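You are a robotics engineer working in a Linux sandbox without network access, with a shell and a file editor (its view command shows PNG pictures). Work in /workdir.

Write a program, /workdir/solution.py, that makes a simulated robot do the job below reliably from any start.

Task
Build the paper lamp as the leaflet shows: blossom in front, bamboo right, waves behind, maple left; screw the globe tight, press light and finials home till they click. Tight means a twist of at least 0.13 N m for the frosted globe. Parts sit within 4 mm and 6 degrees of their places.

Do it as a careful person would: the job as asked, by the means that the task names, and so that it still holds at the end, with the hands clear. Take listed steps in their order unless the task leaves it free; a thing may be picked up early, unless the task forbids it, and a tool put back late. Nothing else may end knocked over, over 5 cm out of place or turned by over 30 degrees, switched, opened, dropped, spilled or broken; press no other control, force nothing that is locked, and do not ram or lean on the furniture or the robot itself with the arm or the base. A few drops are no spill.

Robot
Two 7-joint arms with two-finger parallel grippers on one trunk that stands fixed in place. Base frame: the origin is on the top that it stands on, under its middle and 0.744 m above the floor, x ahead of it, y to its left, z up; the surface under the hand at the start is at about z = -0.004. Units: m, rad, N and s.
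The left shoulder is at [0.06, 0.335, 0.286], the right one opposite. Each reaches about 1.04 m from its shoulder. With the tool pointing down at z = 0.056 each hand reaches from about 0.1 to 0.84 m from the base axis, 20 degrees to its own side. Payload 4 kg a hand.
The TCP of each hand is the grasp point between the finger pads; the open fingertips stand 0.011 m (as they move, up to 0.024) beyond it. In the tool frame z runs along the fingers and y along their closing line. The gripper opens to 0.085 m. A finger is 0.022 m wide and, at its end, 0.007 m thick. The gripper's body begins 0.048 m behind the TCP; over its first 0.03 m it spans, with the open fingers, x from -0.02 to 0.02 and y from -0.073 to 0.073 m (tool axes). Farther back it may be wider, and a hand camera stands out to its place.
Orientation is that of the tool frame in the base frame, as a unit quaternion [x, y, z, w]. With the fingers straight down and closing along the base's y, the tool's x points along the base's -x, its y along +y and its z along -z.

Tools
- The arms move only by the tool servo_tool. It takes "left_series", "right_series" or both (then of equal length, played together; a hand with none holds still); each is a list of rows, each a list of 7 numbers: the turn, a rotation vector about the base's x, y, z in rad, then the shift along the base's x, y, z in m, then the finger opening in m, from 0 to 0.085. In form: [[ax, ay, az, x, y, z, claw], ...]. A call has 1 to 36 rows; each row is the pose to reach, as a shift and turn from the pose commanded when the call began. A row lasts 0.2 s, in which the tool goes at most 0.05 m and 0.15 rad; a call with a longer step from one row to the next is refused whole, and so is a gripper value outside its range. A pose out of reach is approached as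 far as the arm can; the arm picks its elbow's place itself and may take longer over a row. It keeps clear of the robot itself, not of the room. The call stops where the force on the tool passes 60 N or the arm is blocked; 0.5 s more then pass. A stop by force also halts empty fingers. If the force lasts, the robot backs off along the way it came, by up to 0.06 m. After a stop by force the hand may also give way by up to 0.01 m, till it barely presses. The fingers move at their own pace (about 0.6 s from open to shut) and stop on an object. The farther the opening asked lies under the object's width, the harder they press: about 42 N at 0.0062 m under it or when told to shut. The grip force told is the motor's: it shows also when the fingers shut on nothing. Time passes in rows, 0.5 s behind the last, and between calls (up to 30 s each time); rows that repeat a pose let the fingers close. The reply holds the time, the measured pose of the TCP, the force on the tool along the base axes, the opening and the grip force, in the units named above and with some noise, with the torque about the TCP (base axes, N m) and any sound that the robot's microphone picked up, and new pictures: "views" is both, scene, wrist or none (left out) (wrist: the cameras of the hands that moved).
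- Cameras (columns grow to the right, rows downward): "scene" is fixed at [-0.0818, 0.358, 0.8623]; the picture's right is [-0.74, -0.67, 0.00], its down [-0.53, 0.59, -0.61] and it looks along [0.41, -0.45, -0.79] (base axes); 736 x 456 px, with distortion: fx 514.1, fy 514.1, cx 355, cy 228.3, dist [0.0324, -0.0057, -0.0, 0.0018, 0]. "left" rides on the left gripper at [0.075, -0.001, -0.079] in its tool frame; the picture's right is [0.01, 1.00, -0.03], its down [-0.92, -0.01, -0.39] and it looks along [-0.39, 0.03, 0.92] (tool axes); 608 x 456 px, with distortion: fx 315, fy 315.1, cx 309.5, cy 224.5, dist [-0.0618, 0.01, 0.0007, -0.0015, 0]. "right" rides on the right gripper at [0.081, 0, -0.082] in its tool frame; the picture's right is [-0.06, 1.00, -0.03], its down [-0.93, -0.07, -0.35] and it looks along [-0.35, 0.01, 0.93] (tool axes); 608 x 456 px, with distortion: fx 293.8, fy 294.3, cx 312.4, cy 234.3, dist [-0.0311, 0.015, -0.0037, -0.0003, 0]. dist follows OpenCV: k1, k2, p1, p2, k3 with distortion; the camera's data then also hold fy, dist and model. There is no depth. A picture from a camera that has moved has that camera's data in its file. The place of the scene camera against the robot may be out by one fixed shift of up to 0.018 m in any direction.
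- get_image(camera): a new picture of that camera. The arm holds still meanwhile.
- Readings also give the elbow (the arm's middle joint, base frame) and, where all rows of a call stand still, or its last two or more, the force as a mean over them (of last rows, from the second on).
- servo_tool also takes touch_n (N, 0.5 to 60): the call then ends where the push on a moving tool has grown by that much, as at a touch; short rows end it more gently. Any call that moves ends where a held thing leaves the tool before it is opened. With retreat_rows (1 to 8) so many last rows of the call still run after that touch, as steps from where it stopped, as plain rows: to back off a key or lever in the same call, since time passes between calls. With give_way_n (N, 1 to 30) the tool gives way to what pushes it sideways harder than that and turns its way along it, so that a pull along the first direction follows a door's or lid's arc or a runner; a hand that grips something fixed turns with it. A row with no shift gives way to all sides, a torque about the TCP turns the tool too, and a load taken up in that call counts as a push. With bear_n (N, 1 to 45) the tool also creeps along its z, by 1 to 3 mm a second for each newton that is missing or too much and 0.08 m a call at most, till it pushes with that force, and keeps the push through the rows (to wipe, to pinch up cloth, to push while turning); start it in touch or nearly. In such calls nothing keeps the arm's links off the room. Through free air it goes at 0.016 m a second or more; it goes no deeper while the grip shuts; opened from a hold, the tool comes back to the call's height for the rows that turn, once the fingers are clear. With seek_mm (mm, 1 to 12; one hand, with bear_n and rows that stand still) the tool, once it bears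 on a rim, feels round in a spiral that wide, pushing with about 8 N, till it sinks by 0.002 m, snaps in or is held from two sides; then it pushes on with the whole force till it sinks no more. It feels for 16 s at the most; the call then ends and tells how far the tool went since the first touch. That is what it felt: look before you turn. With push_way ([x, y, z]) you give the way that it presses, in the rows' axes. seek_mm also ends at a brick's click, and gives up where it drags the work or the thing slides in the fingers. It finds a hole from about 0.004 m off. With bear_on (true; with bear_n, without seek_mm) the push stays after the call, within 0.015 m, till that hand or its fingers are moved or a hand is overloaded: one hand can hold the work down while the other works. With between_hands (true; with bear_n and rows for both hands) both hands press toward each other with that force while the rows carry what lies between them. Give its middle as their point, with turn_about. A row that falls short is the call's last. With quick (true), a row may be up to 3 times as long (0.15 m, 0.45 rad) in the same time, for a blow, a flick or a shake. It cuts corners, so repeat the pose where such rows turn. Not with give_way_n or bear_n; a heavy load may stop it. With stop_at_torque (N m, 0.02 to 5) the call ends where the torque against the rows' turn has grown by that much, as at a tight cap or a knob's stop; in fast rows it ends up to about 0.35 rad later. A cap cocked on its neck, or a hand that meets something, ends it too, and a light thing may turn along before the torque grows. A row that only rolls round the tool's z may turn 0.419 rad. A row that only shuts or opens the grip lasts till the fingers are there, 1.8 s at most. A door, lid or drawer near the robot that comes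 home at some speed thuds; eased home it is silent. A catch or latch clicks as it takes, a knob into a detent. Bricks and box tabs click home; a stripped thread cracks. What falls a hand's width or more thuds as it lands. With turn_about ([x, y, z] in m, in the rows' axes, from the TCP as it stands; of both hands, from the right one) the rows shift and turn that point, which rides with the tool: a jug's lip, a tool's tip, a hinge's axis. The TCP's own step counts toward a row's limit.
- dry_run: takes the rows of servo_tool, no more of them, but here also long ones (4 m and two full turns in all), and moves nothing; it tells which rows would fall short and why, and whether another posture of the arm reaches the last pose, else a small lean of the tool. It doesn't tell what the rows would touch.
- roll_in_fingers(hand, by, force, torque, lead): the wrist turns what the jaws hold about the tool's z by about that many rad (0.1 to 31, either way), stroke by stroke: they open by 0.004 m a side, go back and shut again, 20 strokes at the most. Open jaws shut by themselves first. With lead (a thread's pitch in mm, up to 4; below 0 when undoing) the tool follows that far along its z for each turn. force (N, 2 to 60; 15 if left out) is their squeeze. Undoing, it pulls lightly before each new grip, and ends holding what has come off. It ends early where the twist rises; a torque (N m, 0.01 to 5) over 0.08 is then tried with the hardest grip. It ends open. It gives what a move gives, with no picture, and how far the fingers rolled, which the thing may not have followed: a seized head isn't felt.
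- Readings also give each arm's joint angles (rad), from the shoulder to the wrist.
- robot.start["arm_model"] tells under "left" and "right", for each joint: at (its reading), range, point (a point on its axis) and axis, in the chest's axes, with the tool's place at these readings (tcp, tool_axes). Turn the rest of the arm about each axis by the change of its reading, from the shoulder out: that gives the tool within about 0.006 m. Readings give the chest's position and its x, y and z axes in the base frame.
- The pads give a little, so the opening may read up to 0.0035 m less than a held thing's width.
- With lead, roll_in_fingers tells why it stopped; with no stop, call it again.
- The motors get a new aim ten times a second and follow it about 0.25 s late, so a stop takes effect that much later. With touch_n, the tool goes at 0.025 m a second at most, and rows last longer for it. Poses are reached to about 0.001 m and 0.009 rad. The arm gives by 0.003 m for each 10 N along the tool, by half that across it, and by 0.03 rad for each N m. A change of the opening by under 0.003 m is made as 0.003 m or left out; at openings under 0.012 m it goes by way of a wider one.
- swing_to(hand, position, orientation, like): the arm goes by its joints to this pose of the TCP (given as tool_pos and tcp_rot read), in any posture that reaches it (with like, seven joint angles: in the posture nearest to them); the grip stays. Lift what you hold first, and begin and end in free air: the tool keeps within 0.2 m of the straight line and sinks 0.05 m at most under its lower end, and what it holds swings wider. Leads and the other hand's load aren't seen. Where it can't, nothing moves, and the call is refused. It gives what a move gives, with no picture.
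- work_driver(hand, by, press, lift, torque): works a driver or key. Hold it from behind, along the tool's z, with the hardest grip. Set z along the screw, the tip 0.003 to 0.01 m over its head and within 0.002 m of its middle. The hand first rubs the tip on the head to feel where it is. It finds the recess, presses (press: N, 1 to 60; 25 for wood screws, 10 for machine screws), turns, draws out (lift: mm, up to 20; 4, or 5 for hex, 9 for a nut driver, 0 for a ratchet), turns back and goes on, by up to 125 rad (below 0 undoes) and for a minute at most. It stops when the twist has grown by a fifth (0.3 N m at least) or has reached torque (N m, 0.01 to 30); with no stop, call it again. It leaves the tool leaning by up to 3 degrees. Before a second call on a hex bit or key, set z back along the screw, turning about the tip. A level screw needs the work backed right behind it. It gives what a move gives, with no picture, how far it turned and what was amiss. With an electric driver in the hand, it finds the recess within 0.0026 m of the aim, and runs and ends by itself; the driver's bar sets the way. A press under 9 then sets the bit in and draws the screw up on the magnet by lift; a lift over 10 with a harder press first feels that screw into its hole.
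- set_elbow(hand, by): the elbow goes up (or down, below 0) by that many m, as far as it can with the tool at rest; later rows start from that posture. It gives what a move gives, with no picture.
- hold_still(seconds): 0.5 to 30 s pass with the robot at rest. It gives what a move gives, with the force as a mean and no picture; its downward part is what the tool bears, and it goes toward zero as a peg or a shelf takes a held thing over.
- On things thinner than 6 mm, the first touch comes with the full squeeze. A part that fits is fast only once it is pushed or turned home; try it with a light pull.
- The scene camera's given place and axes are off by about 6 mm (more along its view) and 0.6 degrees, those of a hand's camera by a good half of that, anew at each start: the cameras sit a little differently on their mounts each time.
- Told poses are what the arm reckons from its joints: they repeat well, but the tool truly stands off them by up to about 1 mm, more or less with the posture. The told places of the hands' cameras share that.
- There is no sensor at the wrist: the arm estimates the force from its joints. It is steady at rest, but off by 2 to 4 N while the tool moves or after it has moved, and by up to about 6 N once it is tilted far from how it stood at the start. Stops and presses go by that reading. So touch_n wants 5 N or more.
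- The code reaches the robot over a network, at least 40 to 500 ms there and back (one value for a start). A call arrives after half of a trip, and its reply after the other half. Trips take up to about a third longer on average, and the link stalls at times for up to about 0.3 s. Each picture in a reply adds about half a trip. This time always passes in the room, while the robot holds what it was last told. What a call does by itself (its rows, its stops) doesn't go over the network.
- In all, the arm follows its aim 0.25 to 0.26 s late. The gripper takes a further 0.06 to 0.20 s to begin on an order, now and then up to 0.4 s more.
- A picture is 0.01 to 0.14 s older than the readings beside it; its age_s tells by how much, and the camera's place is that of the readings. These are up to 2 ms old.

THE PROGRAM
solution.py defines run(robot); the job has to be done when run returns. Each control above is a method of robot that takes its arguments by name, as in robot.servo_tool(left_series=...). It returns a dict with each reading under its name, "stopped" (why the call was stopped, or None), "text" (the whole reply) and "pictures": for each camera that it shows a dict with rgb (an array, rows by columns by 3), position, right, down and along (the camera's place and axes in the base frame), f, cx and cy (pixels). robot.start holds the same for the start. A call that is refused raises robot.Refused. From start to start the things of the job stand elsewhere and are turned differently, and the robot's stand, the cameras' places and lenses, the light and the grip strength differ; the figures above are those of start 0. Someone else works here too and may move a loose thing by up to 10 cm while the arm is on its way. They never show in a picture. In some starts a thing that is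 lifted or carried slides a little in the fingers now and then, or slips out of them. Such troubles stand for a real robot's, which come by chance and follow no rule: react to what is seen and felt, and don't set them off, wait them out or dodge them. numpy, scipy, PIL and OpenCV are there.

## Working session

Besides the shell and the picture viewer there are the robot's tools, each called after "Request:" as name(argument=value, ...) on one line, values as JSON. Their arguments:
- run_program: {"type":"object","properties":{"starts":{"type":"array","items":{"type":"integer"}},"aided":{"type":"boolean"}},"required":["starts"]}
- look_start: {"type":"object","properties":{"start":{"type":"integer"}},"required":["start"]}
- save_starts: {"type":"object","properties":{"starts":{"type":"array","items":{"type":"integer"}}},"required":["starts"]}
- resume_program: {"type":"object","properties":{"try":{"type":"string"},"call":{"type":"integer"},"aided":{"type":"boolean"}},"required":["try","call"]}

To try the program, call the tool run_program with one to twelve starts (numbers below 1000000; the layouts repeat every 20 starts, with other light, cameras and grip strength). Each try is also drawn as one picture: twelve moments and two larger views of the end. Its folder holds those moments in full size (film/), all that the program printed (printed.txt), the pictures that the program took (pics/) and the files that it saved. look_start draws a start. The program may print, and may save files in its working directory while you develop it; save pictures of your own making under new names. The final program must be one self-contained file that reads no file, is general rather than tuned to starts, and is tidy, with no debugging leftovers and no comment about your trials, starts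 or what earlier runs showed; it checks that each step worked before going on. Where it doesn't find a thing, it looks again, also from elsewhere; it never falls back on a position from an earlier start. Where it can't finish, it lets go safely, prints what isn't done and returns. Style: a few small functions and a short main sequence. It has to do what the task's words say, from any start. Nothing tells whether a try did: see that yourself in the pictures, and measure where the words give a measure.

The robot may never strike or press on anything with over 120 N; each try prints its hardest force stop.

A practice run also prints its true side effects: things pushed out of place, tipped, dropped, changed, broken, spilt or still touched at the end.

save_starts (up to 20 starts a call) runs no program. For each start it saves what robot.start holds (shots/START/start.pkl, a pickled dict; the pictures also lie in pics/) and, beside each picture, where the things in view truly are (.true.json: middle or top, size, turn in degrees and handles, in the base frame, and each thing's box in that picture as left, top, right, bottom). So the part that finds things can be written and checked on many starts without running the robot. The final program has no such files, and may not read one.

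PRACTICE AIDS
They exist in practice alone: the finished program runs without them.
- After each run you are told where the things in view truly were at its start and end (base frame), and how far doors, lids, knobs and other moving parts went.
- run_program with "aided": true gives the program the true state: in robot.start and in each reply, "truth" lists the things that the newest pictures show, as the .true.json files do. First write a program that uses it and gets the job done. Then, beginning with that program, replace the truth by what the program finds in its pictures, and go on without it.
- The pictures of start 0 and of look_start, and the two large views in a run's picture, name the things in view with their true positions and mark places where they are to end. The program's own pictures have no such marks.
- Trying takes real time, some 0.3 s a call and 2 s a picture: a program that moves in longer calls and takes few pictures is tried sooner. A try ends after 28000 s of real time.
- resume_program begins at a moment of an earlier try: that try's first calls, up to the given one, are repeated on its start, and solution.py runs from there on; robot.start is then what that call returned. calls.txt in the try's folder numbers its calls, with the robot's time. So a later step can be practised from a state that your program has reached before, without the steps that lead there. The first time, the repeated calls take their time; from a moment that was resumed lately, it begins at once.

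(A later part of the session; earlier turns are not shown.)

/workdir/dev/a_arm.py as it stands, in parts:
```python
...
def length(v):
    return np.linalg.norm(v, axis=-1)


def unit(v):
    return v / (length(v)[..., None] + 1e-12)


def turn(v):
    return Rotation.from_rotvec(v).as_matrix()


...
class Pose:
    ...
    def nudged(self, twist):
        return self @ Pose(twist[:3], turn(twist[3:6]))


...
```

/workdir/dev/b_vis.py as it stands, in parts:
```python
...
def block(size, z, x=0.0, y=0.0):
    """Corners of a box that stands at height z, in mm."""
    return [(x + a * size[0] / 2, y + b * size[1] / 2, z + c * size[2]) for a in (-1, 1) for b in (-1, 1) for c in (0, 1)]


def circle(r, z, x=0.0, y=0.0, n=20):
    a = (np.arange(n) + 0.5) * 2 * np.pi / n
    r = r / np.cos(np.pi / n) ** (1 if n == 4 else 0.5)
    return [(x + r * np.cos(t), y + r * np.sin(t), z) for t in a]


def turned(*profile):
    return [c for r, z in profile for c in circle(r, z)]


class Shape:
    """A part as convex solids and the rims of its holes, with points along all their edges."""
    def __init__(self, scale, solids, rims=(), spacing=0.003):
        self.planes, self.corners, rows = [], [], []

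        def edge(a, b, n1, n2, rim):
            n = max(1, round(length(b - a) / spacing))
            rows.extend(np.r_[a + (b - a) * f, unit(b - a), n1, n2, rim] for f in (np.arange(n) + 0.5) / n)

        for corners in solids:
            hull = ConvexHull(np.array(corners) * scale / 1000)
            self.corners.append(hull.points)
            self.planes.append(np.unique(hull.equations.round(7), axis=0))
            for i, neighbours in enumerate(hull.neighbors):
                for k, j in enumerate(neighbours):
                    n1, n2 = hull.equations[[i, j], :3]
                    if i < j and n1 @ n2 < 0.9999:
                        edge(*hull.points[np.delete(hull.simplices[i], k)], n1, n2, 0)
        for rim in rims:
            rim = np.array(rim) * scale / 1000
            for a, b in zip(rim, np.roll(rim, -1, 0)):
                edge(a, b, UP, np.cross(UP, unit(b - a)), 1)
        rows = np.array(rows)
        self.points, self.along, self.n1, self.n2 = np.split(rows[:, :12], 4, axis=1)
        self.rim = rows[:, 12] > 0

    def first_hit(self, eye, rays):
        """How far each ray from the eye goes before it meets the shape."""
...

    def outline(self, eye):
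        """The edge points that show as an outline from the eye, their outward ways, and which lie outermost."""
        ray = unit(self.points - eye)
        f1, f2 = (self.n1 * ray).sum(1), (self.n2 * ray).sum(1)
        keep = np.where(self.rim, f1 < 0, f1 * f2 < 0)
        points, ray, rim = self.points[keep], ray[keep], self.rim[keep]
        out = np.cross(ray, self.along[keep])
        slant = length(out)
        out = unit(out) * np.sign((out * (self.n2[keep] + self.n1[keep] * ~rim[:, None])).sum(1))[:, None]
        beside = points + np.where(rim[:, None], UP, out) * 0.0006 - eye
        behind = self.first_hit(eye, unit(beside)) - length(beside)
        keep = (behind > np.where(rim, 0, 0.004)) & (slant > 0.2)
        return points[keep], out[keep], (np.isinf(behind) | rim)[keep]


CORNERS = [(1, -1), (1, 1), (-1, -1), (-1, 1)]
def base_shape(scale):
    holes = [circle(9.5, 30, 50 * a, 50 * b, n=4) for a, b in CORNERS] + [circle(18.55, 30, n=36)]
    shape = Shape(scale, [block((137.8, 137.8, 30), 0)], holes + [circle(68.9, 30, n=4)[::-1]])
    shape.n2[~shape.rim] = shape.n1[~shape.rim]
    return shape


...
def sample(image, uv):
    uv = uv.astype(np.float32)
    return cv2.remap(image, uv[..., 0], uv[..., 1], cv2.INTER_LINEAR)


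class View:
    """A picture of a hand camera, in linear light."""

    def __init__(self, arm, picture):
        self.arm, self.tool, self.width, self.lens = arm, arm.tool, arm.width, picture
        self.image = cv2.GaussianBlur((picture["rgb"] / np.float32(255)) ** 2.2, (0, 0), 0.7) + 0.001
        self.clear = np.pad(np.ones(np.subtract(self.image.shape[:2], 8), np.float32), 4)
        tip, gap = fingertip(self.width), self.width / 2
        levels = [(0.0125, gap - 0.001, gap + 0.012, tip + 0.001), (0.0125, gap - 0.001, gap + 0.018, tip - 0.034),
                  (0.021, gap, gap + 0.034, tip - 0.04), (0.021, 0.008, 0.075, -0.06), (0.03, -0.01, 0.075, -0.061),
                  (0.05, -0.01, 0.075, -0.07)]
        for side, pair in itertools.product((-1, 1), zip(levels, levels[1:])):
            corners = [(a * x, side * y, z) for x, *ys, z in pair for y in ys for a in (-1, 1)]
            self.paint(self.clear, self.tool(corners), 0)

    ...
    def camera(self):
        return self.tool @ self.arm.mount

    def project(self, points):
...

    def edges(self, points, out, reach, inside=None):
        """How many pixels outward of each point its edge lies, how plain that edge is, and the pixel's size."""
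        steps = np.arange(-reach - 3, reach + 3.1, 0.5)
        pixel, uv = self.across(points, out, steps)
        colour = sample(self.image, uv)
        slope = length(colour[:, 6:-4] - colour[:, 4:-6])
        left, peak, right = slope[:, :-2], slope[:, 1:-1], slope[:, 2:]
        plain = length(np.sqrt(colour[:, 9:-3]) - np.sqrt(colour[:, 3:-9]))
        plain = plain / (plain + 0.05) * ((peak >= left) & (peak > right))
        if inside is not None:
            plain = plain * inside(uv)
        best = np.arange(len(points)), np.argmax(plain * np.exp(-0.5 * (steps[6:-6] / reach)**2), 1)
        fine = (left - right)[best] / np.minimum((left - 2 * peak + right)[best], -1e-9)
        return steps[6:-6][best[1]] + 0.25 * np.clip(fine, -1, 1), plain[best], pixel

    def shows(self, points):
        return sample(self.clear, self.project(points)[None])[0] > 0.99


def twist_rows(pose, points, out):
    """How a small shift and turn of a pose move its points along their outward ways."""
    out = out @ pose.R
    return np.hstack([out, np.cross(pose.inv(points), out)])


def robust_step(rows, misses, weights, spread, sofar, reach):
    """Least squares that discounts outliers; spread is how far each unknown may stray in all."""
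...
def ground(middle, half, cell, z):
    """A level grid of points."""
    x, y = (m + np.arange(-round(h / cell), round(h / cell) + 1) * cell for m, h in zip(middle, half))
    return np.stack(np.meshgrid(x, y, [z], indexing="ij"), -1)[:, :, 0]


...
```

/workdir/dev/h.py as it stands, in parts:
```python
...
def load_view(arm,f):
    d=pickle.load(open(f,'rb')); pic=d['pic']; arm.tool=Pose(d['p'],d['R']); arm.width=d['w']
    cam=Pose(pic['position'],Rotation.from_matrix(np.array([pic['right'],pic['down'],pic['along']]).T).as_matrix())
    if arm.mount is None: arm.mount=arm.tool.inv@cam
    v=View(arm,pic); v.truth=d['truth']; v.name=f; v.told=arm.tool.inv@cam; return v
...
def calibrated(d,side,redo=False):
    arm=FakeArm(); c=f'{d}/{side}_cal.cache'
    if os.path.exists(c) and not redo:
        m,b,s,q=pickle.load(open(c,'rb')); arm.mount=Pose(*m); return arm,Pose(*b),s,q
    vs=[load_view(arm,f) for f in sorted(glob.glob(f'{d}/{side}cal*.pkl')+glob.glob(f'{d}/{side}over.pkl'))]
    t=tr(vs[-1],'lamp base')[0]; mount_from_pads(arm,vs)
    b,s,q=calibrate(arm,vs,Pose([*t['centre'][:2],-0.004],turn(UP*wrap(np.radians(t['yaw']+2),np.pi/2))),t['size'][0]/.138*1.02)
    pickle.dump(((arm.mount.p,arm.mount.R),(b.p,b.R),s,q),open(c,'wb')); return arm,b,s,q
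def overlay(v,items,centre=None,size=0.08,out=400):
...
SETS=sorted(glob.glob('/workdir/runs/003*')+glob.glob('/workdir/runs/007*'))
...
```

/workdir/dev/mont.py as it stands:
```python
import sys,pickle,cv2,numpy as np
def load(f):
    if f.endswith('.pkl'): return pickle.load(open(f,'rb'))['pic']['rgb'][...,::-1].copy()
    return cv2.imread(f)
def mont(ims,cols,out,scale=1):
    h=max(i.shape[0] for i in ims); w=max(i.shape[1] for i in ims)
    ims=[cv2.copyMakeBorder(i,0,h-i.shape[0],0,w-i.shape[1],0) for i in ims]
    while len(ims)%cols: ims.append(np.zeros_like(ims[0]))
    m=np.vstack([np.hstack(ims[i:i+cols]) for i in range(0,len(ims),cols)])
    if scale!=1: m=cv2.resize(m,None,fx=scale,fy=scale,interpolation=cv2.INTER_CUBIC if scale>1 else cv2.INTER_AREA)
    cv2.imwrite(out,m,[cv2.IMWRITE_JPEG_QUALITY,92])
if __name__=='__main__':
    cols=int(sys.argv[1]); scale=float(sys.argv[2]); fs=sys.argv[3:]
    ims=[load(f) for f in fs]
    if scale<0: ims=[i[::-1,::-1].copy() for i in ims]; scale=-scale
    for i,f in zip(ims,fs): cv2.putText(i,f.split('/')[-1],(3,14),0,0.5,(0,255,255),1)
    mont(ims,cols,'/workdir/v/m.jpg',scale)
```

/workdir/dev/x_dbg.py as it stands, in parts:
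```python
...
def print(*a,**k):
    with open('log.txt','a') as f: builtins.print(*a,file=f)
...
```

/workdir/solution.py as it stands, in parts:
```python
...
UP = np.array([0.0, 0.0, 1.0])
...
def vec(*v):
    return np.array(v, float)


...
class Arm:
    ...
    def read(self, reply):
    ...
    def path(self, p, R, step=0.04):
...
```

View /workdir/v/m.jpg

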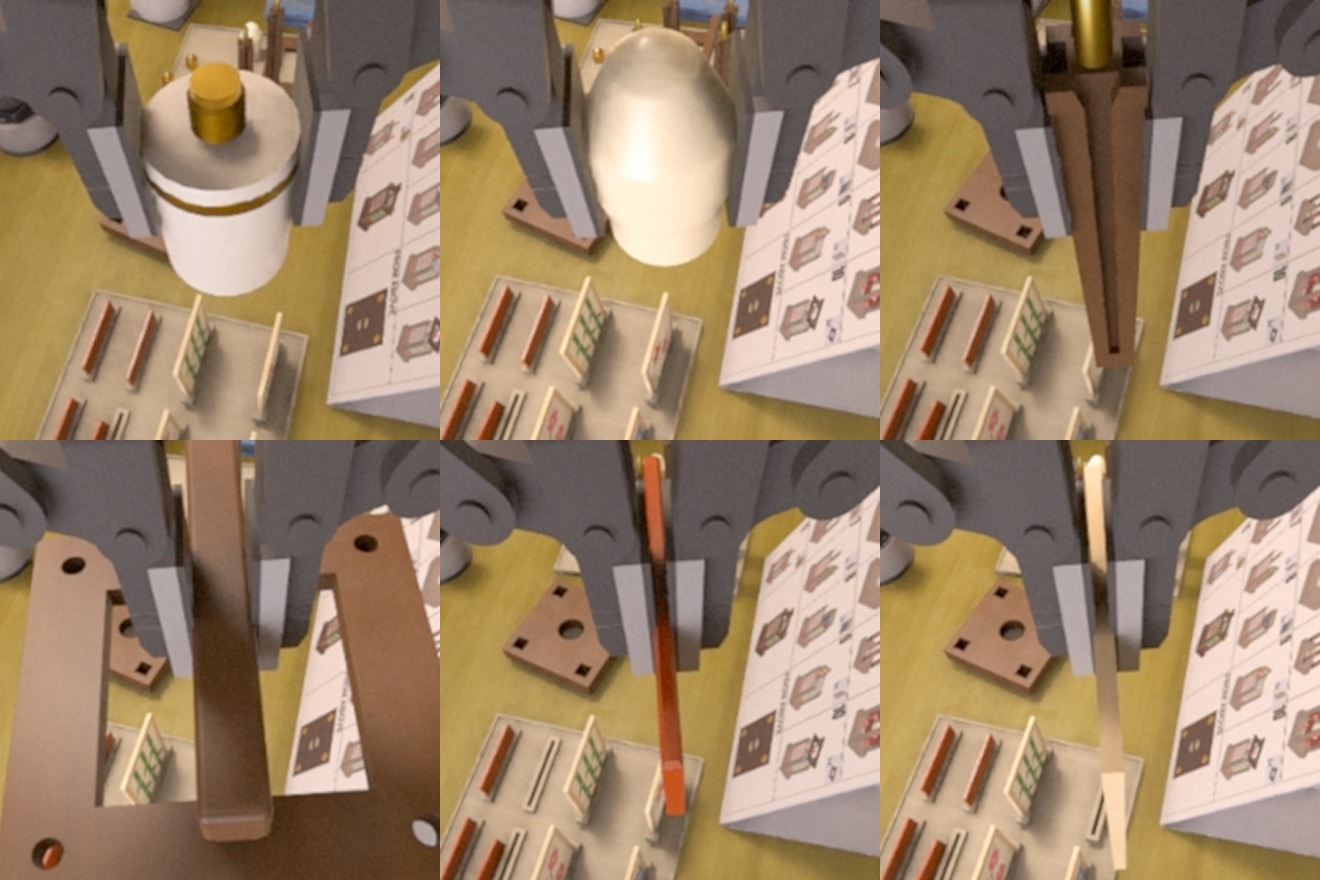

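```bash
cd /workdir
cat > dev/c_parts.py <<'EOF'


# ---------------------------------------------------------------- the parts

def kit_shapes(scale):
    rails = [block((5, 5, 152), 0, 6.5 * a, 6.5 * b) for a, b in CORNERS]
    plate = [block(size, 0, *np.multiply(at, side)) for size, at in (((128, 24, 8), (0, 52)), ((24, 128, 8), (52, 0))) for side in (-1, 1)]
    handle = [block((110, 14, 14), 32), block((10, 12, 24), 8, -45), block((10, 12, 24), 8, 45)]
    return {
        "base": base_shape(scale),
        "light": Shape(scale, [turned((17.2, 0), (18, 1.5), (18, 45.5)), turned((5, 45.5), (4.5, 56.5))]),
        "globe": Shape(scale, [turned((15, 0), (15, 14)), turned((15, 13.5), (16.8, 18), (16.8, 34), (11, 44), (2, 52))]),
        "finial": Shape(scale, [turned((10, 0), (10, 14.5), (1, 23.5))], spacing=0.002),
        "post": Shape(scale, [block((18, 18, 152), 0), turned((3, 152), (3, 167), (1.5, 171))]),
        "slat": Shape(scale, [block((88.5, 4.4, 32), 0)]),
        "panel": Shape(scale, [block((88.5, 4.4, 100), 0)]),
        "frame": Shape(scale, plate + handle, [circle(3.8, 8, 50 * a, 50 * b, n=12) for a, b in CORNERS]),
    }
EOF
cat >> dev/h.py <<'EOF'
def all_views(d,side):
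    arm,b,s,q=calibrated(d,side)
    return arm,b,s,{os.path.basename(f)[1:-4]:load_view(arm,f) for f in sorted(glob.glob(f'{d}/{side}*.pkl'))}
def true_parts(views):
    out=[]
    for v in views:
        for t in v.truth:
            k=[k for k in('base','light','globe','finial','post','slat','panel','frame') if k in t['name']]
            if k and not any(o[0]==k[0] and length(vec(*o[2]['centre'])-t['centre'])<0.005 for o in out):
                out.append((k[0],Pose([*t['centre'][:2],t['foot_top_z'][0]],turn(UP*np.radians(t['yaw']))),t))
    return out
EOF
cat > /tmp/t5.py <<'EOF'
exec(open('/workdir/dev/h.py').read())
d='/workdir/runs/007_start105'
arm,b,s,V=all_views(d,'l'); S=kit_shapes(s); P=true_parts(V.values())
print([(k,t['tilt'],t['size']) for k,_,t in P if k in('light','globe','finial','frame')])
it=[(S[k],p) for k,p,t in P if t['tilt']<5]
g=lambda k,i=0:[p for kk,p,t in P if kk==k][i]
mont([overlay(V[n],it,g('frame').p,0.19,440) for n in('light0','light1','post0')]+[overlay(V[n],it,g('post',i).p+UP*.15,0.06,440) for n,i in(('post0',0),('post1',1),('post1',2))],3,'/workdir/v/m.jpg')
for d in SETS:
    arm,b,s,V=all_views(d,'l'); P=true_parts(V.values())
    print(d[-8:],round(s,3),{k:np.round(vec(*t['size'])/s*1000,1).tolist() for k,_,t in P if k in ('post','panel','slat','frame')}, [(k,t['tilt']) for k,_,t in P if t['tilt']>3])
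EOF
python3 /tmp/t5.py
```

```text
[('frame', 0, [0.127, 0.127, 0.046]), ('light', 0, [0.036, 0.036, 0.057]), ('globe', 92, [0.034, 0.034, 0.052])]
3_start0 0.989 {'post': [18.2, 18.2, 171.8], 'slat': [88.9, 4.0, 32.3], 'panel': [88.9, 4.0, 101.1], 'frame': [128.4, 128.4, 46.5]} []
3_start1 0.946 {'post': [18.0, 18.0, 172.4], 'slat': [88.8, 4.2, 31.7], 'panel': [88.8, 4.2, 101.5], 'frame': [128.0, 128.0, 46.5]} [('globe', 92)]
3_start2 0.95 {'post': [17.9, 17.9, 172.7], 'slat': [88.5, 4.2, 31.6], 'panel': [88.5, 4.2, 101.1], 'frame': [128.5, 128.5, 46.3]} [('light', 90), ('globe', 92)]
3_start3 1.055 {'post': [18.0, 18.0, 172.6], 'slat': [89.1, 4.7, 32.2], 'panel': [89.1, 4.7, 101.5], 'frame': [128.0, 128.0, 46.5]} [('light', 90), ('globe', 92)]
start101 0.951 {'post': [17.9, 17.9, 171.4], 'slat': [88.3, 4.2, 31.5], 'panel': [88.3, 4.2, 101.0], 'frame': [127.3, 127.3, 46.3]} [('globe', 92)]
start102 0.948 {'post': [17.9, 17.9, 172.9], 'slat': [88.6, 4.2, 31.6], 'panel': [88.6, 4.2, 101.2], 'frame': [128.6, 128.6, 46.4]} [('light', 90), ('globe', 92)]
start104 1.036 {'post': [18.3, 18.3, 172.7], 'slat': [88.8, 4.8, 31.8], 'panel': [88.8, 4.8, 101.3], 'frame': [128.4, 128.4, 46.3]} [('globe', 92)]
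start105 0.995 {'post': [18.1, 18.1, 171.9], 'slat': [88.5, 4.0, 32.2], 'panel': [88.5, 4.0, 101.5], 'frame': [127.7, 127.7, 46.2]} [('globe', 92)]
start106 0.988 {'post': [18.2, 18.2, 172.0], 'slat': [89.0, 4.0, 32.4], 'panel': [89.0, 4.0, 101.2], 'frame': [128.5, 128.5, 46.5]} [('light', 90), ('globe', 92)]
start107 0.935 {'post': [18.2, 18.2, 172.3], 'slat': [88.8, 4.3, 32.1], 'panel': [88.8, 4.3, 100.6], 'frame': [128.4, 128.4, 46.0]} [('light', 90)]
start108 0.934 {'post': [18.2, 18.2, 172.3], 'slat': [88.8, 4.3, 32.1], 'panel': [88.8, 4.3, 101.7], 'frame': [128.5, 128.5, 46.0]} [('globe', 92)]
start109 0.94 {'post': [18.1, 18.1, 172.3], 'slat': [88.3, 4.3, 31.9], 'panel': [88.3, 4.3, 101.0], 'frame': [127.6, 127.6, 45.7]} [('globe', 92)]
start110 1.079 {'post': [17.6, 17.6, 172.4], 'slat': [89.0, 4.6, 32.4], 'panel': [89.0, 4.6, 101.0], 'frame': [127.9, 127.9, 46.3]} [('light', 90)]
start111 0.949 {'post': [17.9, 17.9, 171.7], 'slat': [88.5, 4.2, 31.6], 'panel': [88.5, 4.2, 101.1], 'frame': [127.4, 127.4, 46.3]} [('globe', 92)]
start113 1.047 {'post': [18.2, 18.2, 172.0], 'slat': [88.8, 4.8, 31.5], 'panel': [88.8, 4.8, 101.3], 'frame': [128.0, 128.0, 45.9]} [('light', 90), ('globe', 92)]
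start114 0.982 {'post': [18.3, 18.3, 172.1], 'slat': [88.6, 4.1, 31.6], 'panel': [88.6, 4.1, 100.8], 'frame': [128.3, 128.3, 45.8]} [('globe', 92)]
```

View /workdir/v/m.jpg

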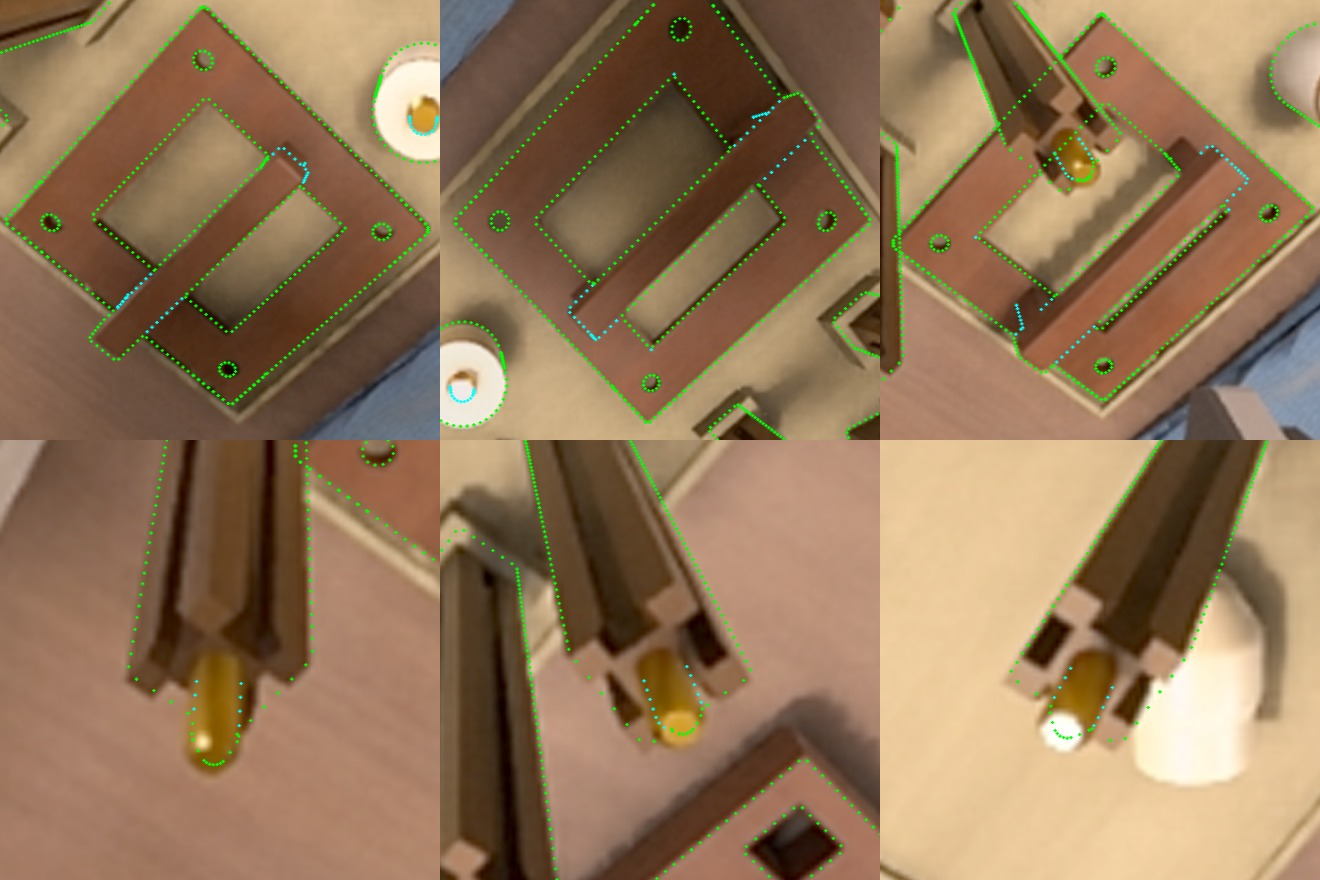

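```bash
cd /workdir && sed -i 's/turned((3, 152), (3, 167), (1.5, 171))/turned((3, 152), (3, 170.5), (2.2, 172))/; s/88.5, 4.4, 32/88.6, 4.4, 32/; s/88.5, 4.4, 100/88.6, 4.4, 101/; /rails = /d' dev/c_parts.py && cat > /tmp/t6.py <<'EOF'
exec(open('/workdir/dev/h.py').read())
data={}
for d in SETS:
  for side in 'lr':
    arm,b,s,V=all_views(d,side); S=kit_shapes(s); P=[x for x in true_parts(V.values()) if x[2]['tilt']<1 and x[0]!='finial']
    C={}
    for v in V.values():
        g=np.stack(np.meshgrid(np.arange(-1,1,0.012),np.arange(-.7,.7,0.012),[1]),-1).reshape(-1,3); rays=unit(g)@v.camera.R.T
        ok=v.shows(v.camera.p+rays); 
        T=[]
        for k,p,t in P:
            c=unit(vec(*t['centre'])-v.camera.p); m=rays@c>np.cos(length(vec(*t['size']))/2/length(vec(*t['centre'])-v.camera.p)*1.2); h=np.full(len(rays),np.inf); h[m]=S[k].first_hit(p.inv(v.camera.p),rays[m]@p.R); T.append(h)
        T=np.array(T); who=np.where(np.isfinite(T.min(0)),T.argmin(0),-1).reshape(-1,len(np.arange(-1,1,0.012))).astype(np.float32)
        inner=(cv2.erode(who,np.ones((3,3)))==cv2.dilate(who,np.ones((3,3)))).ravel()&ok; who=who.ravel()
        col=sample(v.image,v.project(v.camera.p+rays)[None])[0]
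        for i,(k,p,t) in enumerate(P):
            m=inner&(who==i); loc=p.inv(v.camera.p+rays[m]*T[i][m][:,None])/s*1000; c=col[m]
            if k=='post': C.setdefault('pin',[]).append(c[loc[:,2]>156]); c=c[(loc[:,2]<150)&(loc[:,2]>30)]
            if k=='slat': c=c[loc[:,2]>18]
            if k=='light': c=c[(loc[:,2]<35)|((loc[:,2]<46)&(loc[:,2]>45)&(length(loc[:,:2])>9))]
            if k=='panel': C.setdefault('border',[]).append(c[(loc[:,2]>96)|((abs(loc[:,0])>39)&(loc[:,2]>20))]); k=t['name'].split()[0]; c=c[(loc[:,2]<90)&(abs(loc[:,0])<34)&(loc[:,2]>20)]
            C.setdefault(k,[]).append(c)
        fr=[p for k,p,t in P if k=='frame']
        if fr:
            G=v.camera.p+rays*((fr[0].p[2]-v.camera.p[2])/rays[:,2])[:,None]; C.setdefault('tray',[]).append(col[inner&(who<0)&(np.abs(fr[0].inv(G)).max(1)<0.04)])
        G=v.camera.p+rays*((b.p[2]-v.camera.p[2])/rays[:,2])[:,None]; C.setdefault('table',[]).append(col[inner&(who<0)&(length(G-b.p-[0.12,0,0])<0.03)])
    data[d[-8:]+side]={k:np.concatenate(c) for k,c in C.items()}
pickle.dump(data,open('/tmp/col.pkl','wb'))
EOF
time python3 /tmp/t6.py; cat > /tmp/t7.py <<'EOF'
exec(open('/workdir/dev/h.py').read())
data=pickle.load(open('/tmp/col.pkl','rb'))
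ch=lambda c: np.c_[np.log(c[:,0]/c[:,1]),np.log(c[:,1]/c[:,2]),np.log(c[:,1])]
for k in('base','frame','post','pin','slat','light','globe','border','tray','table'):
    M=np.array([np.r_[np.median(ch(C[k]),0),np.median(ch(C[k]),0)-np.median(ch(C['base']),0),np.diff(np.percentile(ch(C[k]),[10,90],axis=0),axis=0)[0]/2.56] for C in data.values() if k in C and len(C[k])>5])
    print(k.ljust(7),len(M),'raw',M[:,:3].mean(0),M[:,:3].std(0),'rel base',M[:,3:6].mean(0),M[:,3:6].std(0),'within',M[:,6:].mean(0))
cols=dict(base=(0,60,140),frame=(0,100,200),post=(60,60,60),pin=(0,200,255),slat=(0,0,255),light=(255,0,255),globe=(255,200,0),border=(0,200,0),tray=(255,0,0),table=(150,150,150))
ims=[]
for n in list(data)[::2][:15]:
    im=np.full((260,260,3),255,np.uint8); ref=np.median(ch(data[n]['base']),0)
    for k,c in cols.items():
        if k in data[n] and len(data[n][k]):
            q=ch(data[n][k]); q=q[np.random.randint(len(q),size=250)]-ref
            for a,b_,_ in q: cv2.circle(im,(int(110+a*90),int(200-b_*90)),0,c,-1)
    cv2.putText(im,n,(2,12),0,0.4,(0,0,0)); cv2.rectangle(im,(0,0),(259,259),(0,0,0)); ims.append(im)
mont(ims,5,'/workdir/v/m.jpg')
EOF
python3 /tmp/t7.py
```

```text
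base    32 raw [ 0.96  0.74 -2.68] [0.12 0.19 0.24] rel base [0. 0. 0.] [0. 0. 0.] within [0.15 0.14 0.85]
frame   32 raw [ 1.2   0.96 -3.36] [0.13 0.19 0.37] rel base [ 0.24  0.22 -0.68] [0.09 0.17 0.28] within [0.12 0.14 0.53]
post    32 raw [ 1.13  1.01 -4.39] [0.12 0.2  0.38] rel base [ 0.17  0.27 -1.7 ] [0.09 0.21 0.27] within [0.18 0.22 0.8 ]
pin     29 raw [ 1.13  2.54 -3.25] [0.13 0.35 0.33] rel base [ 0.16  1.79 -0.54] [0.1  0.37 0.21] within [0.16 0.51 0.66]
slat    32 raw [ 1.98  1.09 -4.23] [0.18 0.38 0.35] rel base [ 1.02  0.35 -1.55] [0.13 0.31 0.33] within [0.28 0.14 0.5 ]
light   18 raw [ 0.24  0.4  -0.65] [0.15 0.12 0.39] rel base [-0.73 -0.35  2.02] [0.15 0.15 0.32] within [0.09 0.08 0.46]
globe   6 raw [ 0.18  0.49 -0.34] [0.17 0.18 0.31] rel base [-0.74 -0.24  2.32] [0.18 0.22 0.14] within [0.14 0.19 0.43]
border  32 raw [ 0.59  0.93 -1.27] [0.12 0.13 0.33] rel base [-0.37  0.19  1.41] [0.06 0.17 0.29] within [0.08 0.1  0.38]
tray    32 raw [ 0.45  0.82 -1.68] [0.11 0.15 0.45] rel base [-0.51  0.08  1.01] [0.06 0.14 0.41] within [0.03 0.04 0.47]
table   32 raw [ 0.66  1.03 -1.97] [0.16 0.55 0.34] rel base [-0.3   0.29  0.72] [0.13 0.55 0.23] within [0.04 0.08 0.3 ]
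real	0m8.478s
user	0m10.986s
sys	0m0.254s
```

View /workdir/v/m.jpg

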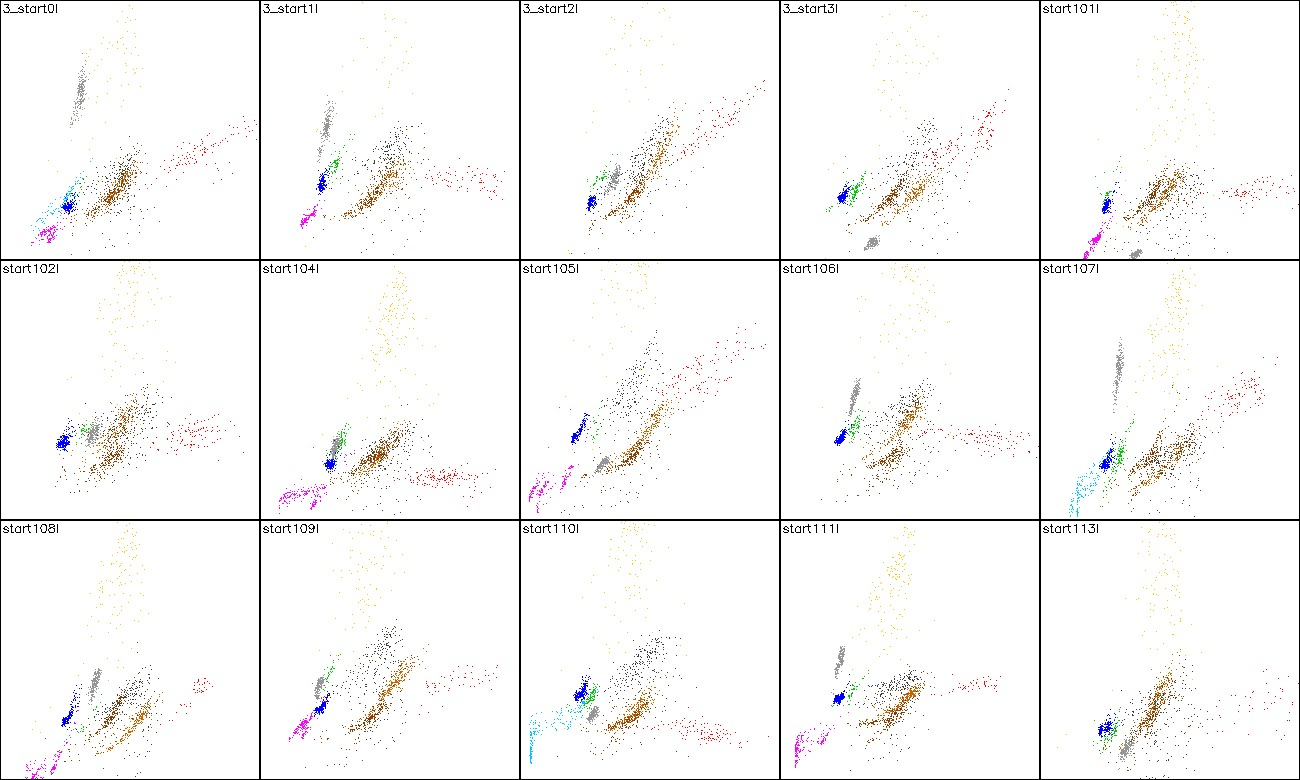

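```bash
cd /workdir && cat > /tmp/t7.py <<'EOF'
exec(open('/workdir/dev/h.py').read())
data=pickle.load(open('/tmp/col.pkl','rb'))
ch=lambda c: np.c_[np.log(c[:,0]/c[:,1]),np.log(c[:,1]/c[:,2]),np.log(c[:,1])]
cols=dict(blossom=(255,0,255),maple=(0,0,255),bamboo=(0,160,0),wave=(255,0,0),border=(0,200,200))
ims=[]
for n in list(data)[1::2][:10]:
    im=np.full((260,260,3),255,np.uint8); ref=np.median(ch(data[n]['base']),0)
    for x in(-1,0,1): cv2.line(im,(150+x*60,0),(150+x*60,260),(220,220,220)); cv2.line(im,(0,100-x*60),(260,100-x*60),(220,220,220))
    for k,c in cols.items():
        if k in data[n] and len(data[n][k]):
            q=ch(data[n][k]); q=q[np.random.randint(len(q),size=700)]-ref
            for a,b_,_ in q: cv2.circle(im,(int(150+a*60),int(100-b_*60)),0,c,-1)
    cv2.putText(im,n,(2,12),0,0.4,(0,0,0)); cv2.rectangle(im,(0,0),(259,259),(0,0,0)); ims.append(im)
mont(ims,5,'/workdir/v/m2.jpg')
EOF
python3 /tmp/t7.py; python3 dev/mont.py 4 -0.55 runs/007_start{102,106,109,113}/ltray1.pkl runs/007_start{102,106,109,113}/rtray0.pkl runs/007_start{102,106,109,113}/rtray1.pkl
```

```text
(no output)
```

View /workdir/v/m2.jpg

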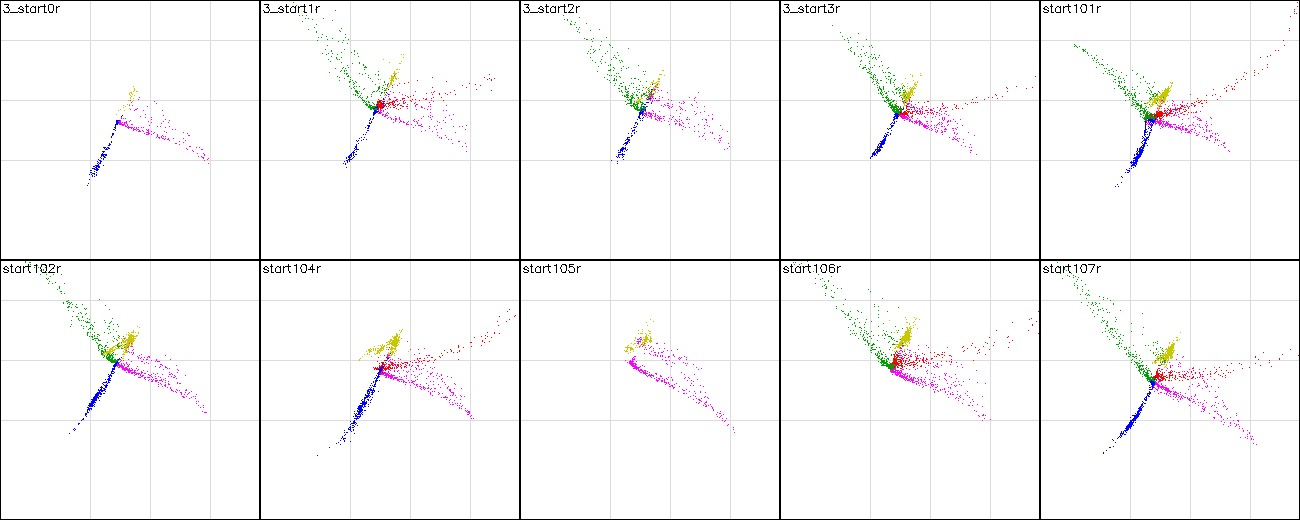

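View /workdir/v/m.jpg

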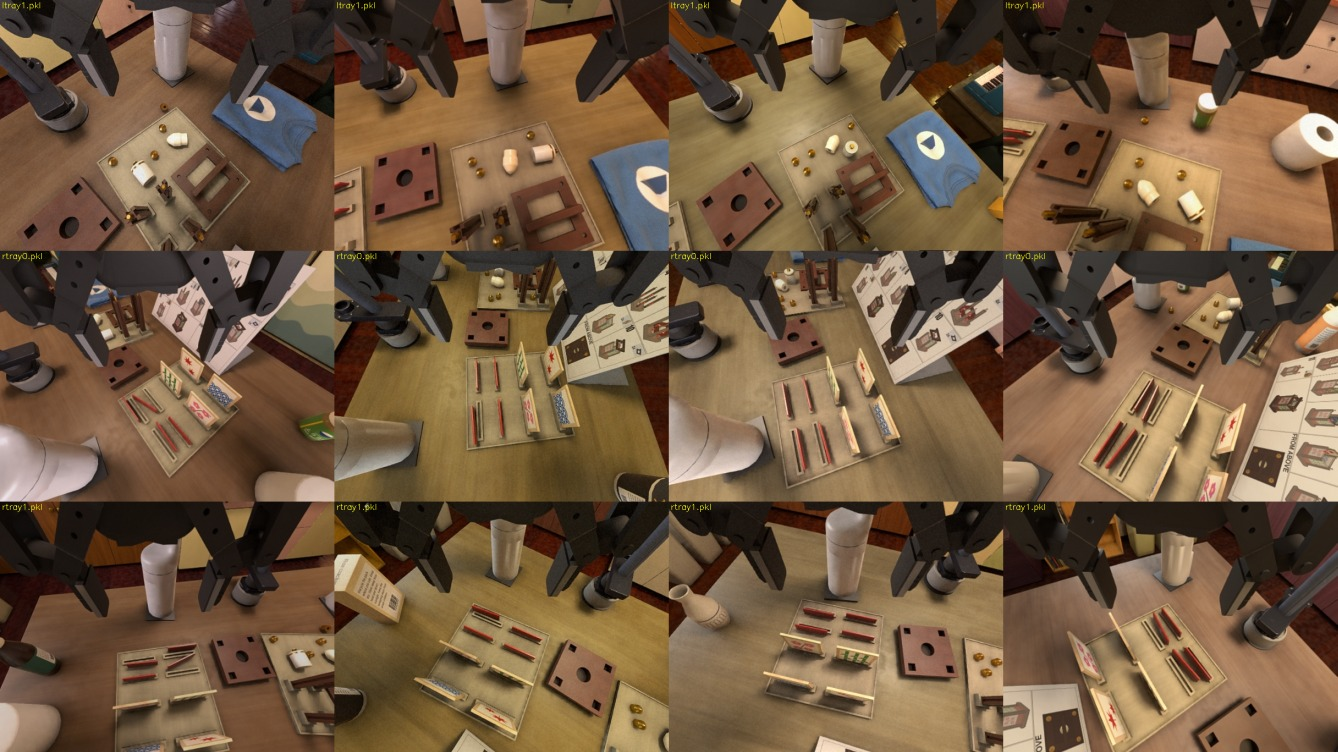

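```bash
cd /workdir
python3 - <<'EOF'
s=open('/workdir/dev/b_vis.py').read()
s=s.replace('''    def outline(self, eye):''','''    def gap(self, points):
        """About how far the points lie outside the shape."""
        return np.min([(points @ planes[:, :3].T + planes[:, 3]).max(-1) for planes in self.planes], 0)

    def outline(self, eye):''')
s=s.replace('''        self.rim = rows[:, 12] > 0
''','''        self.rim = rows[:, 12] > 0
        self.size = np.ptp(np.concatenate(self.corners), axis=0)
''')
s=s.replace("def edges(self, points, out, reach, inside=None):","def edges(self, points, out, reach, stuff=None):")
s=s.replace('''        if inside is not None:
            plain = plain * inside(uv)
''','''        if stuff:
            like = self.likeness(colour, stuff)
            plain = plain * (0.2 + 0.8 * like[:, 2:-10] * (1 - 0.5 * like[:, 10:-2]))
''')
s=s.replace('''    def shows(self, points):
''','''    def likeness(self, colour, stuff):
        """How much colours look like a stuff, from 0 to 1."""
        tone = np.concatenate([hue(colour) - self.arm.wood, np.log(colour[..., 1:2] / self.level)], -1)
        low, high = np.float32(STUFFS[stuff]).T
        return np.clip(np.minimum(tone - low, high - tone) / np.float32([0.3, 0.5, 0.7]) + 0.5, 0, 1).prod(-1)

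    def colours(self, points):
        return sample(self.image, self.project(points)[None])[0]

    def shows(self, points):
''')
s=s.replace('''        self.clear = np.pad(''','''        self.level = np.median(self.image[:300:4, ::4, 1])
        self.clear = np.pad(''')
s=s.replace('''class View:''','''def hue(colour):
    return np.log(colour[..., :2] / colour[..., 1:])


# Ranges of log red/green and log green/blue against the base's wood, and of log brightness against the picture.
STUFFS = {
    "wood": [(-0.15, 0.7), (-0.6, 1.2), (-9, -0.4)],
    "brass": [(-0.2, 0.9), (0.8, 9), (-9, 9)],
    "white": [(-1.6, -0.4), (-1.2, 0.4), (0.7, 9)],
    "pale": [(-1.2, -0.1), (-0.9, 0.9), (-0.3, 9)],
    "red": [(0.55, 9), (-0.7, 9), (-9, 9)],
    "maple": [(0.45, 9), (-0.3, 9), (-9, 9)],
    "blossom": [(0.05, 9), (-9, -0.3), (-9, 9)],
    "bamboo": [(-9, -0.85), (-0.1, 9), (-9, 9)],
    "waves": [(-9, -0.65), (-9, -0.55), (-9, 1)],
}


class View:''')
open('/workdir/dev/b_vis.py','w').write(s)
EOF
cat > dev/c_parts.py <<'EOF'


# ---------------------------------------------------------------- the parts

PRINTS = ("blossom", "bamboo", "waves", "maple")
LYING = turn(Y * np.pi / 2)


class Kind:
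    """A sort of part: how many there are, its shape, its stuff, and the turn that leaves it as it was (0: any)."""

    def __init__(self, name, count, shape, stuff, period):
        self.name, self.count, self.shape, self.stuff, self.period = name, count, shape, stuff, period
        self.middle = UP * shape.size[2] / 2

    def rests(self):
        """The ways it can rest on a floor, with its middle over the origin."""
        step = min(np.pi / 8, 0.007 / self.shape.size[0])
        poses = [Pose(R=turn(UP * yaw)) for yaw in np.arange(0, self.period + 0.01, step)]
        if not self.period:
            lying = Pose((-self.middle[2], 0, self.shape.size[0] / 2), LYING)
            poses += [Pose(R=turn(UP * yaw)) @ lying for yaw in np.arange(16) * np.pi / 8]
        return poses


class Part:
    def __init__(self, kind, pose, score=1.0):
        self.kind, self.shape, self.pose, self.score = kind, kind.shape, pose, score

    @property
    def middle(self):
        return self.pose(self.kind.middle)

    @property
    def upright(self):
        return self.pose.R[2, 2] > 0.9

    def hides(self, eye, points):
        rays = unit(points - eye)
        if length(np.cross(rays, self.middle - eye)).min(initial=1) > length(self.shape.size) / 2:
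            return np.zeros(len(points), bool)
        return self.shape.first_hit(self.pose.inv(eye), rays @ self.pose.R) < length(points - eye) - 0.001


def kit_kinds(scale):
    plate = [block(size, 0, *np.multiply(at, side)) for side in (-1, 1)
             for size, at in (((128, 24, 8), (0, 52)), ((24, 128, 8), (52, 0)))]
    handle = [block((110, 14, 14), 32), block((10, 12, 24), 8, -45), block((10, 12, 24), 8, 45)]
    frame = Shape(scale, plate + handle, [circle(3.8, 8, 50 * a, 50 * b, n=12) for a, b in CORNERS])
    light = Shape(scale, [turned((17.2, 0), (18, 1.5), (18, 46)), turned((5, 46), (4.5, 57))])
    globe = Shape(scale, [turned((15, 0), (15, 14)), turned((15, 13.5), (16.8, 18), (16.8, 34), (11, 44), (2, 52))])
    post = Shape(scale, [block((18, 18, 152), 0), turned((3, 152), (3, 170.5), (2.2, 172))])
    kinds = [Kind("base", 1, base_shape(scale), None, np.pi / 2), Kind("post", 4, post, "wood", np.pi / 2),
             *(Kind(name, 1, Shape(scale, [block((88.6, 4.4, 101), 0)]), "pale", np.pi) for name in PRINTS),
             Kind("frame", 1, frame, "wood", np.pi), Kind("light", 1, light, "white", 0), Kind("globe", 1, globe, "white", 0),
             Kind("slat", 4, Shape(scale, [block((88.6, 4.4, 32), 0)]), "red", np.pi),
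             Kind("finial", 4, Shape(scale, [turned((10, 0), (10, 14.5), (1, 23.5))]), "brass", 0)]
    return {kind.name: kind for kind in kinds}


def fit(part, views, spread, others=(), reaches=(6, 4, 2, 1.5), axes=np.eye(3)):
    """The part moved to where its outline lies on edges in the views; spread limits each shift and turn."""
    pivot, sofar = Pose(part.middle, axes), np.zeros(6)
    hold = pivot.inv @ part.pose
    for reach in reaches:
        pose, found = pivot @ hold, []
        for view in views:
            points, out, outer = part.shape.outline(pose.inv(view.camera.p))
            points, out = pose(points), out @ pose.R.T
            seen = view.shows(points)
            for other in others:
                seen &= ~other.hides(view.camera.p, points)
            if seen.any():
                miss, plain, pixel = view.edges(points[seen], out[seen], reach, part.kind.stuff)
                found.append((twist_rows(pivot, points[seen], out[seen]) / pixel[:, None], miss, plain))
        if not found:
            return Part(part.kind, part.pose, 0)
        rows, miss, plain = map(np.concatenate, zip(*found))
        step = robust_step(rows, miss, plain, np.array(spread), sofar, reach)
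        pivot, sofar = pivot.nudged(step), sofar + step
    return Part(part.kind, pivot @ hold, np.sum(plain / (1 + (miss - rows @ step)**4)) / (len(miss) + 5))


def filling(views, points, stuff):
    """How surely the points lie within a stuff: every view that has them in sight must show it there."""
    total, weight = np.log(0.1) * 0.3, 0.3
    for view in views:
        uv = view.project(points)
        clear = sample(view.clear, uv)
        total, weight = total + clear * np.log(0.1 + 0.9 * view.likeness(sample(view.image, uv), stuff)), weight + clear
    return np.exp(total / weight)


def match_maps(kind, views, grid):
    """For each way of resting, how well the kind's cross-sections match its stuff at each place on the floor."""
    cell = grid[1, 0, 0] - grid[0, 0, 0]
    near = ground((0, 0), [length(kind.shape.size[:2 if kind.period else 3]) / 2 + 0.012] * 2, cell, 0)
    layers, maps = {}, []
    for rest in kind.rests():
        top = 2 * rest(kind.middle)[2]
        heights = top * vec(*{"frame": (0.1, 0.85), "post": (0.3, 0.55, 0.8)}.get(kind.name, (0.3, 0.5, 0.7)))
        maps.append(0)
        for z in heights.round(4):
            if z not in layers:
                layers[z] = filling(views, grid + UP * z, kind.name if kind.name in PRINTS else kind.stuff)
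            gap = kind.shape.gap(rest.inv(near + UP * z))
            inside, around = gap < 0.0005, (gap > 0.003) & (gap < 0.01)
            maps[-1] += cv2.filter2D(layers[z], -1, inside / inside.sum() - around / around.sum()) / len(heights)
    return np.array(maps)


def marked(part, views):
    """How well the marks show that tell a part from its look-alikes: brass on top, or a print."""
    name, size = part.kind.name, part.shape.size
    if name in PRINTS:
        points, stuffs = ground((0, 0.6 * size[2]), size[[0, 2]] * 0.33, 0.003, 0).reshape(-1, 3)[:, [0, 2, 1]], PRINTS
    else:
        points, stuffs = np.outer(np.linspace(0.9, 0.97, 4), size * UP), ["brass"]
    colours = np.concatenate([view.colours(part.pose(points))[view.shows(part.pose(points))] for view in views])
    share = {stuff: views[0].likeness(colours, stuff).sum() / (len(colours) + 1) for stuff in stuffs}
    if name in PRINTS:
        return share[name] / max(0.05, *share.values())
    return {"post": 0.5 + 0.5 * share["brass"], "light": 0.5 + 0.7 * share["brass"], "globe": 1 - share["brass"]}.get(name, 1)


RESTING = (0.01, 0.01, 0.001, 0.001, 0.001, 0.3)


def find(kind, views, grid, others, tries):
    """Likely parts of a kind on the grid's floor, apart from the other parts, best first."""
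    maps, rests, found = match_maps(kind, views, grid), kind.rests(), []

    def strike(part):
        near = length(grid - part.middle) < length(part.shape.size)
        low = part.pose.inv(grid[near] + UP * (0.004 if part.upright else part.shape.size[0] / 2))
        near[near] = part.shape.gap(low) < min(kind.shape.size) / 3 + 0.003
        maps[:, near] = 0

    for other in others:
        strike(other)
    while len(found) < tries and maps.max() > 0.02:
        _, i, j = np.unravel_index(maps.argmax(), maps.shape)
        near = length(grid - grid[i, j]) < 0.013
        match, spots = maps[:, near], grid[near]
        sighted = sorted((v for v in views if v.shows(grid[i, j] + kind.middle[None])[0]),
                         key=lambda v: length(v.camera.p - grid[i, j]))[:5] or views
        ranks = np.argsort(-match.max(1))[:2]
        if not kind.period:
            best = np.argmax(match[1:].max(1))
            ranks = [0, 1 + best, 1 + (best + 8) % 16]
        guesses = [rests[r] + spots[match[r].argmax()] for r in ranks]
        if kind.name in PRINTS:
            guesses += [guesses[0] @ Pose(X * d) for d in (-0.009, 0.009)]
        parts = [fit(Part(kind, guess), sighted, RESTING, others) for guess in guesses]
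        for part in parts:
            part.score *= marked(part, sighted)
        found.append(max(parts, key=lambda p: p.score))
        found[-1].dbg = (match.max(), [p.score for p in parts])
        maps[:, near] = 0
        strike(found[-1])
    return sorted(found, key=lambda p: -p.score)
EOF
cat >> dev/h.py <<'EOF'
def set_wood(arm,views,b,s):
    P=b(np.array(circle(33,30,n=24))*s/1000); arm.wood=np.median(hue(np.concatenate([v.colours(P)[v.shows(P)] for v in views])),0)
EOF
cat > /tmp/t8.py <<'EOF'
exec(open('/workdir/dev/h.py').read())
names=sys.argv[1].split(','); res={}
for d in SETS[int(sys.argv[2])::int(sys.argv[3])]:
  for side in 'lr':
    arm,b,s,V=all_views(d,side); K=kit_kinds(s); TP=true_parts(V.values())
    vs=[v for n,v in V.items() if n[:3] in('ove','cal','tra')]; set_wood(arm,vs,b,s)
    others=[Part(K['base'],b)]; grid=ground(b.p[:2]+[0.04,0.23*(1 if side=='l' else -1)],(0.24,0.24),0.002,b.p[2]+0.006)
    for n,k in K.items():
        if n=='base' or (side=='r')!=(n in PRINTS or n=='slat') or (names!=['all'] and n not in names): continue
        t0=time.time(); F=find(k,vs,grid,others,k.count+2); others+=F[:k.count]
        T=[t for _,_,t in TP if n.rstrip('s') in t['name']]
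        err=[min(length(p.middle-t['centre']) for p in F[:k.count])*1000 for t in T]
        print(d[-3:],n,f'{time.time()-t0:.1f}s',' '.join(f"{p.score:.2f}{'' if p.upright else 'L'}/{p.dbg[0]:.2f}"+(' |' if i==k.count-1 else '') for i,p in enumerate(F)),'err',np.round(err,1), np.array(F[0].dbg[1]) if k.count==1 else '')
    res[d,side]=[(p.kind.name,p.pose.p,p.pose.R) for p in others]
pickle.dump(res,open(f'/tmp/found{sys.argv[2]}.pkl','wb'))
EOF
OMP_NUM_THREADS=1 python3 /tmp/t8.py all 0 6
```

```text
/workdir/dev/b_vis.py:95: RuntimeWarning: invalid value encountered in divide
  return np.log(colour[..., :2] / colour[..., 1:])
/workdir/dev/b_vis.py:167: RuntimeWarning: divide by zero encountered in log
  tone = np.concatenate([hue(colour) - self.arm.wood, np.log(colour[..., 1:2] / self.level)], -1)
Traceback (most recent call last):
  File "/tmp/t8.py", line 12, in <module>
    err=[min(length(p.middle-t['centre']) for p in F[:k.count])*1000 for t in T]
         ~~~^^^^^^^^^^^^^^^^^^^^^^^^^^^^^^^^^^^^^^^^^^^^^^^^^^^
ValueError: min() iterable argument is empty
```

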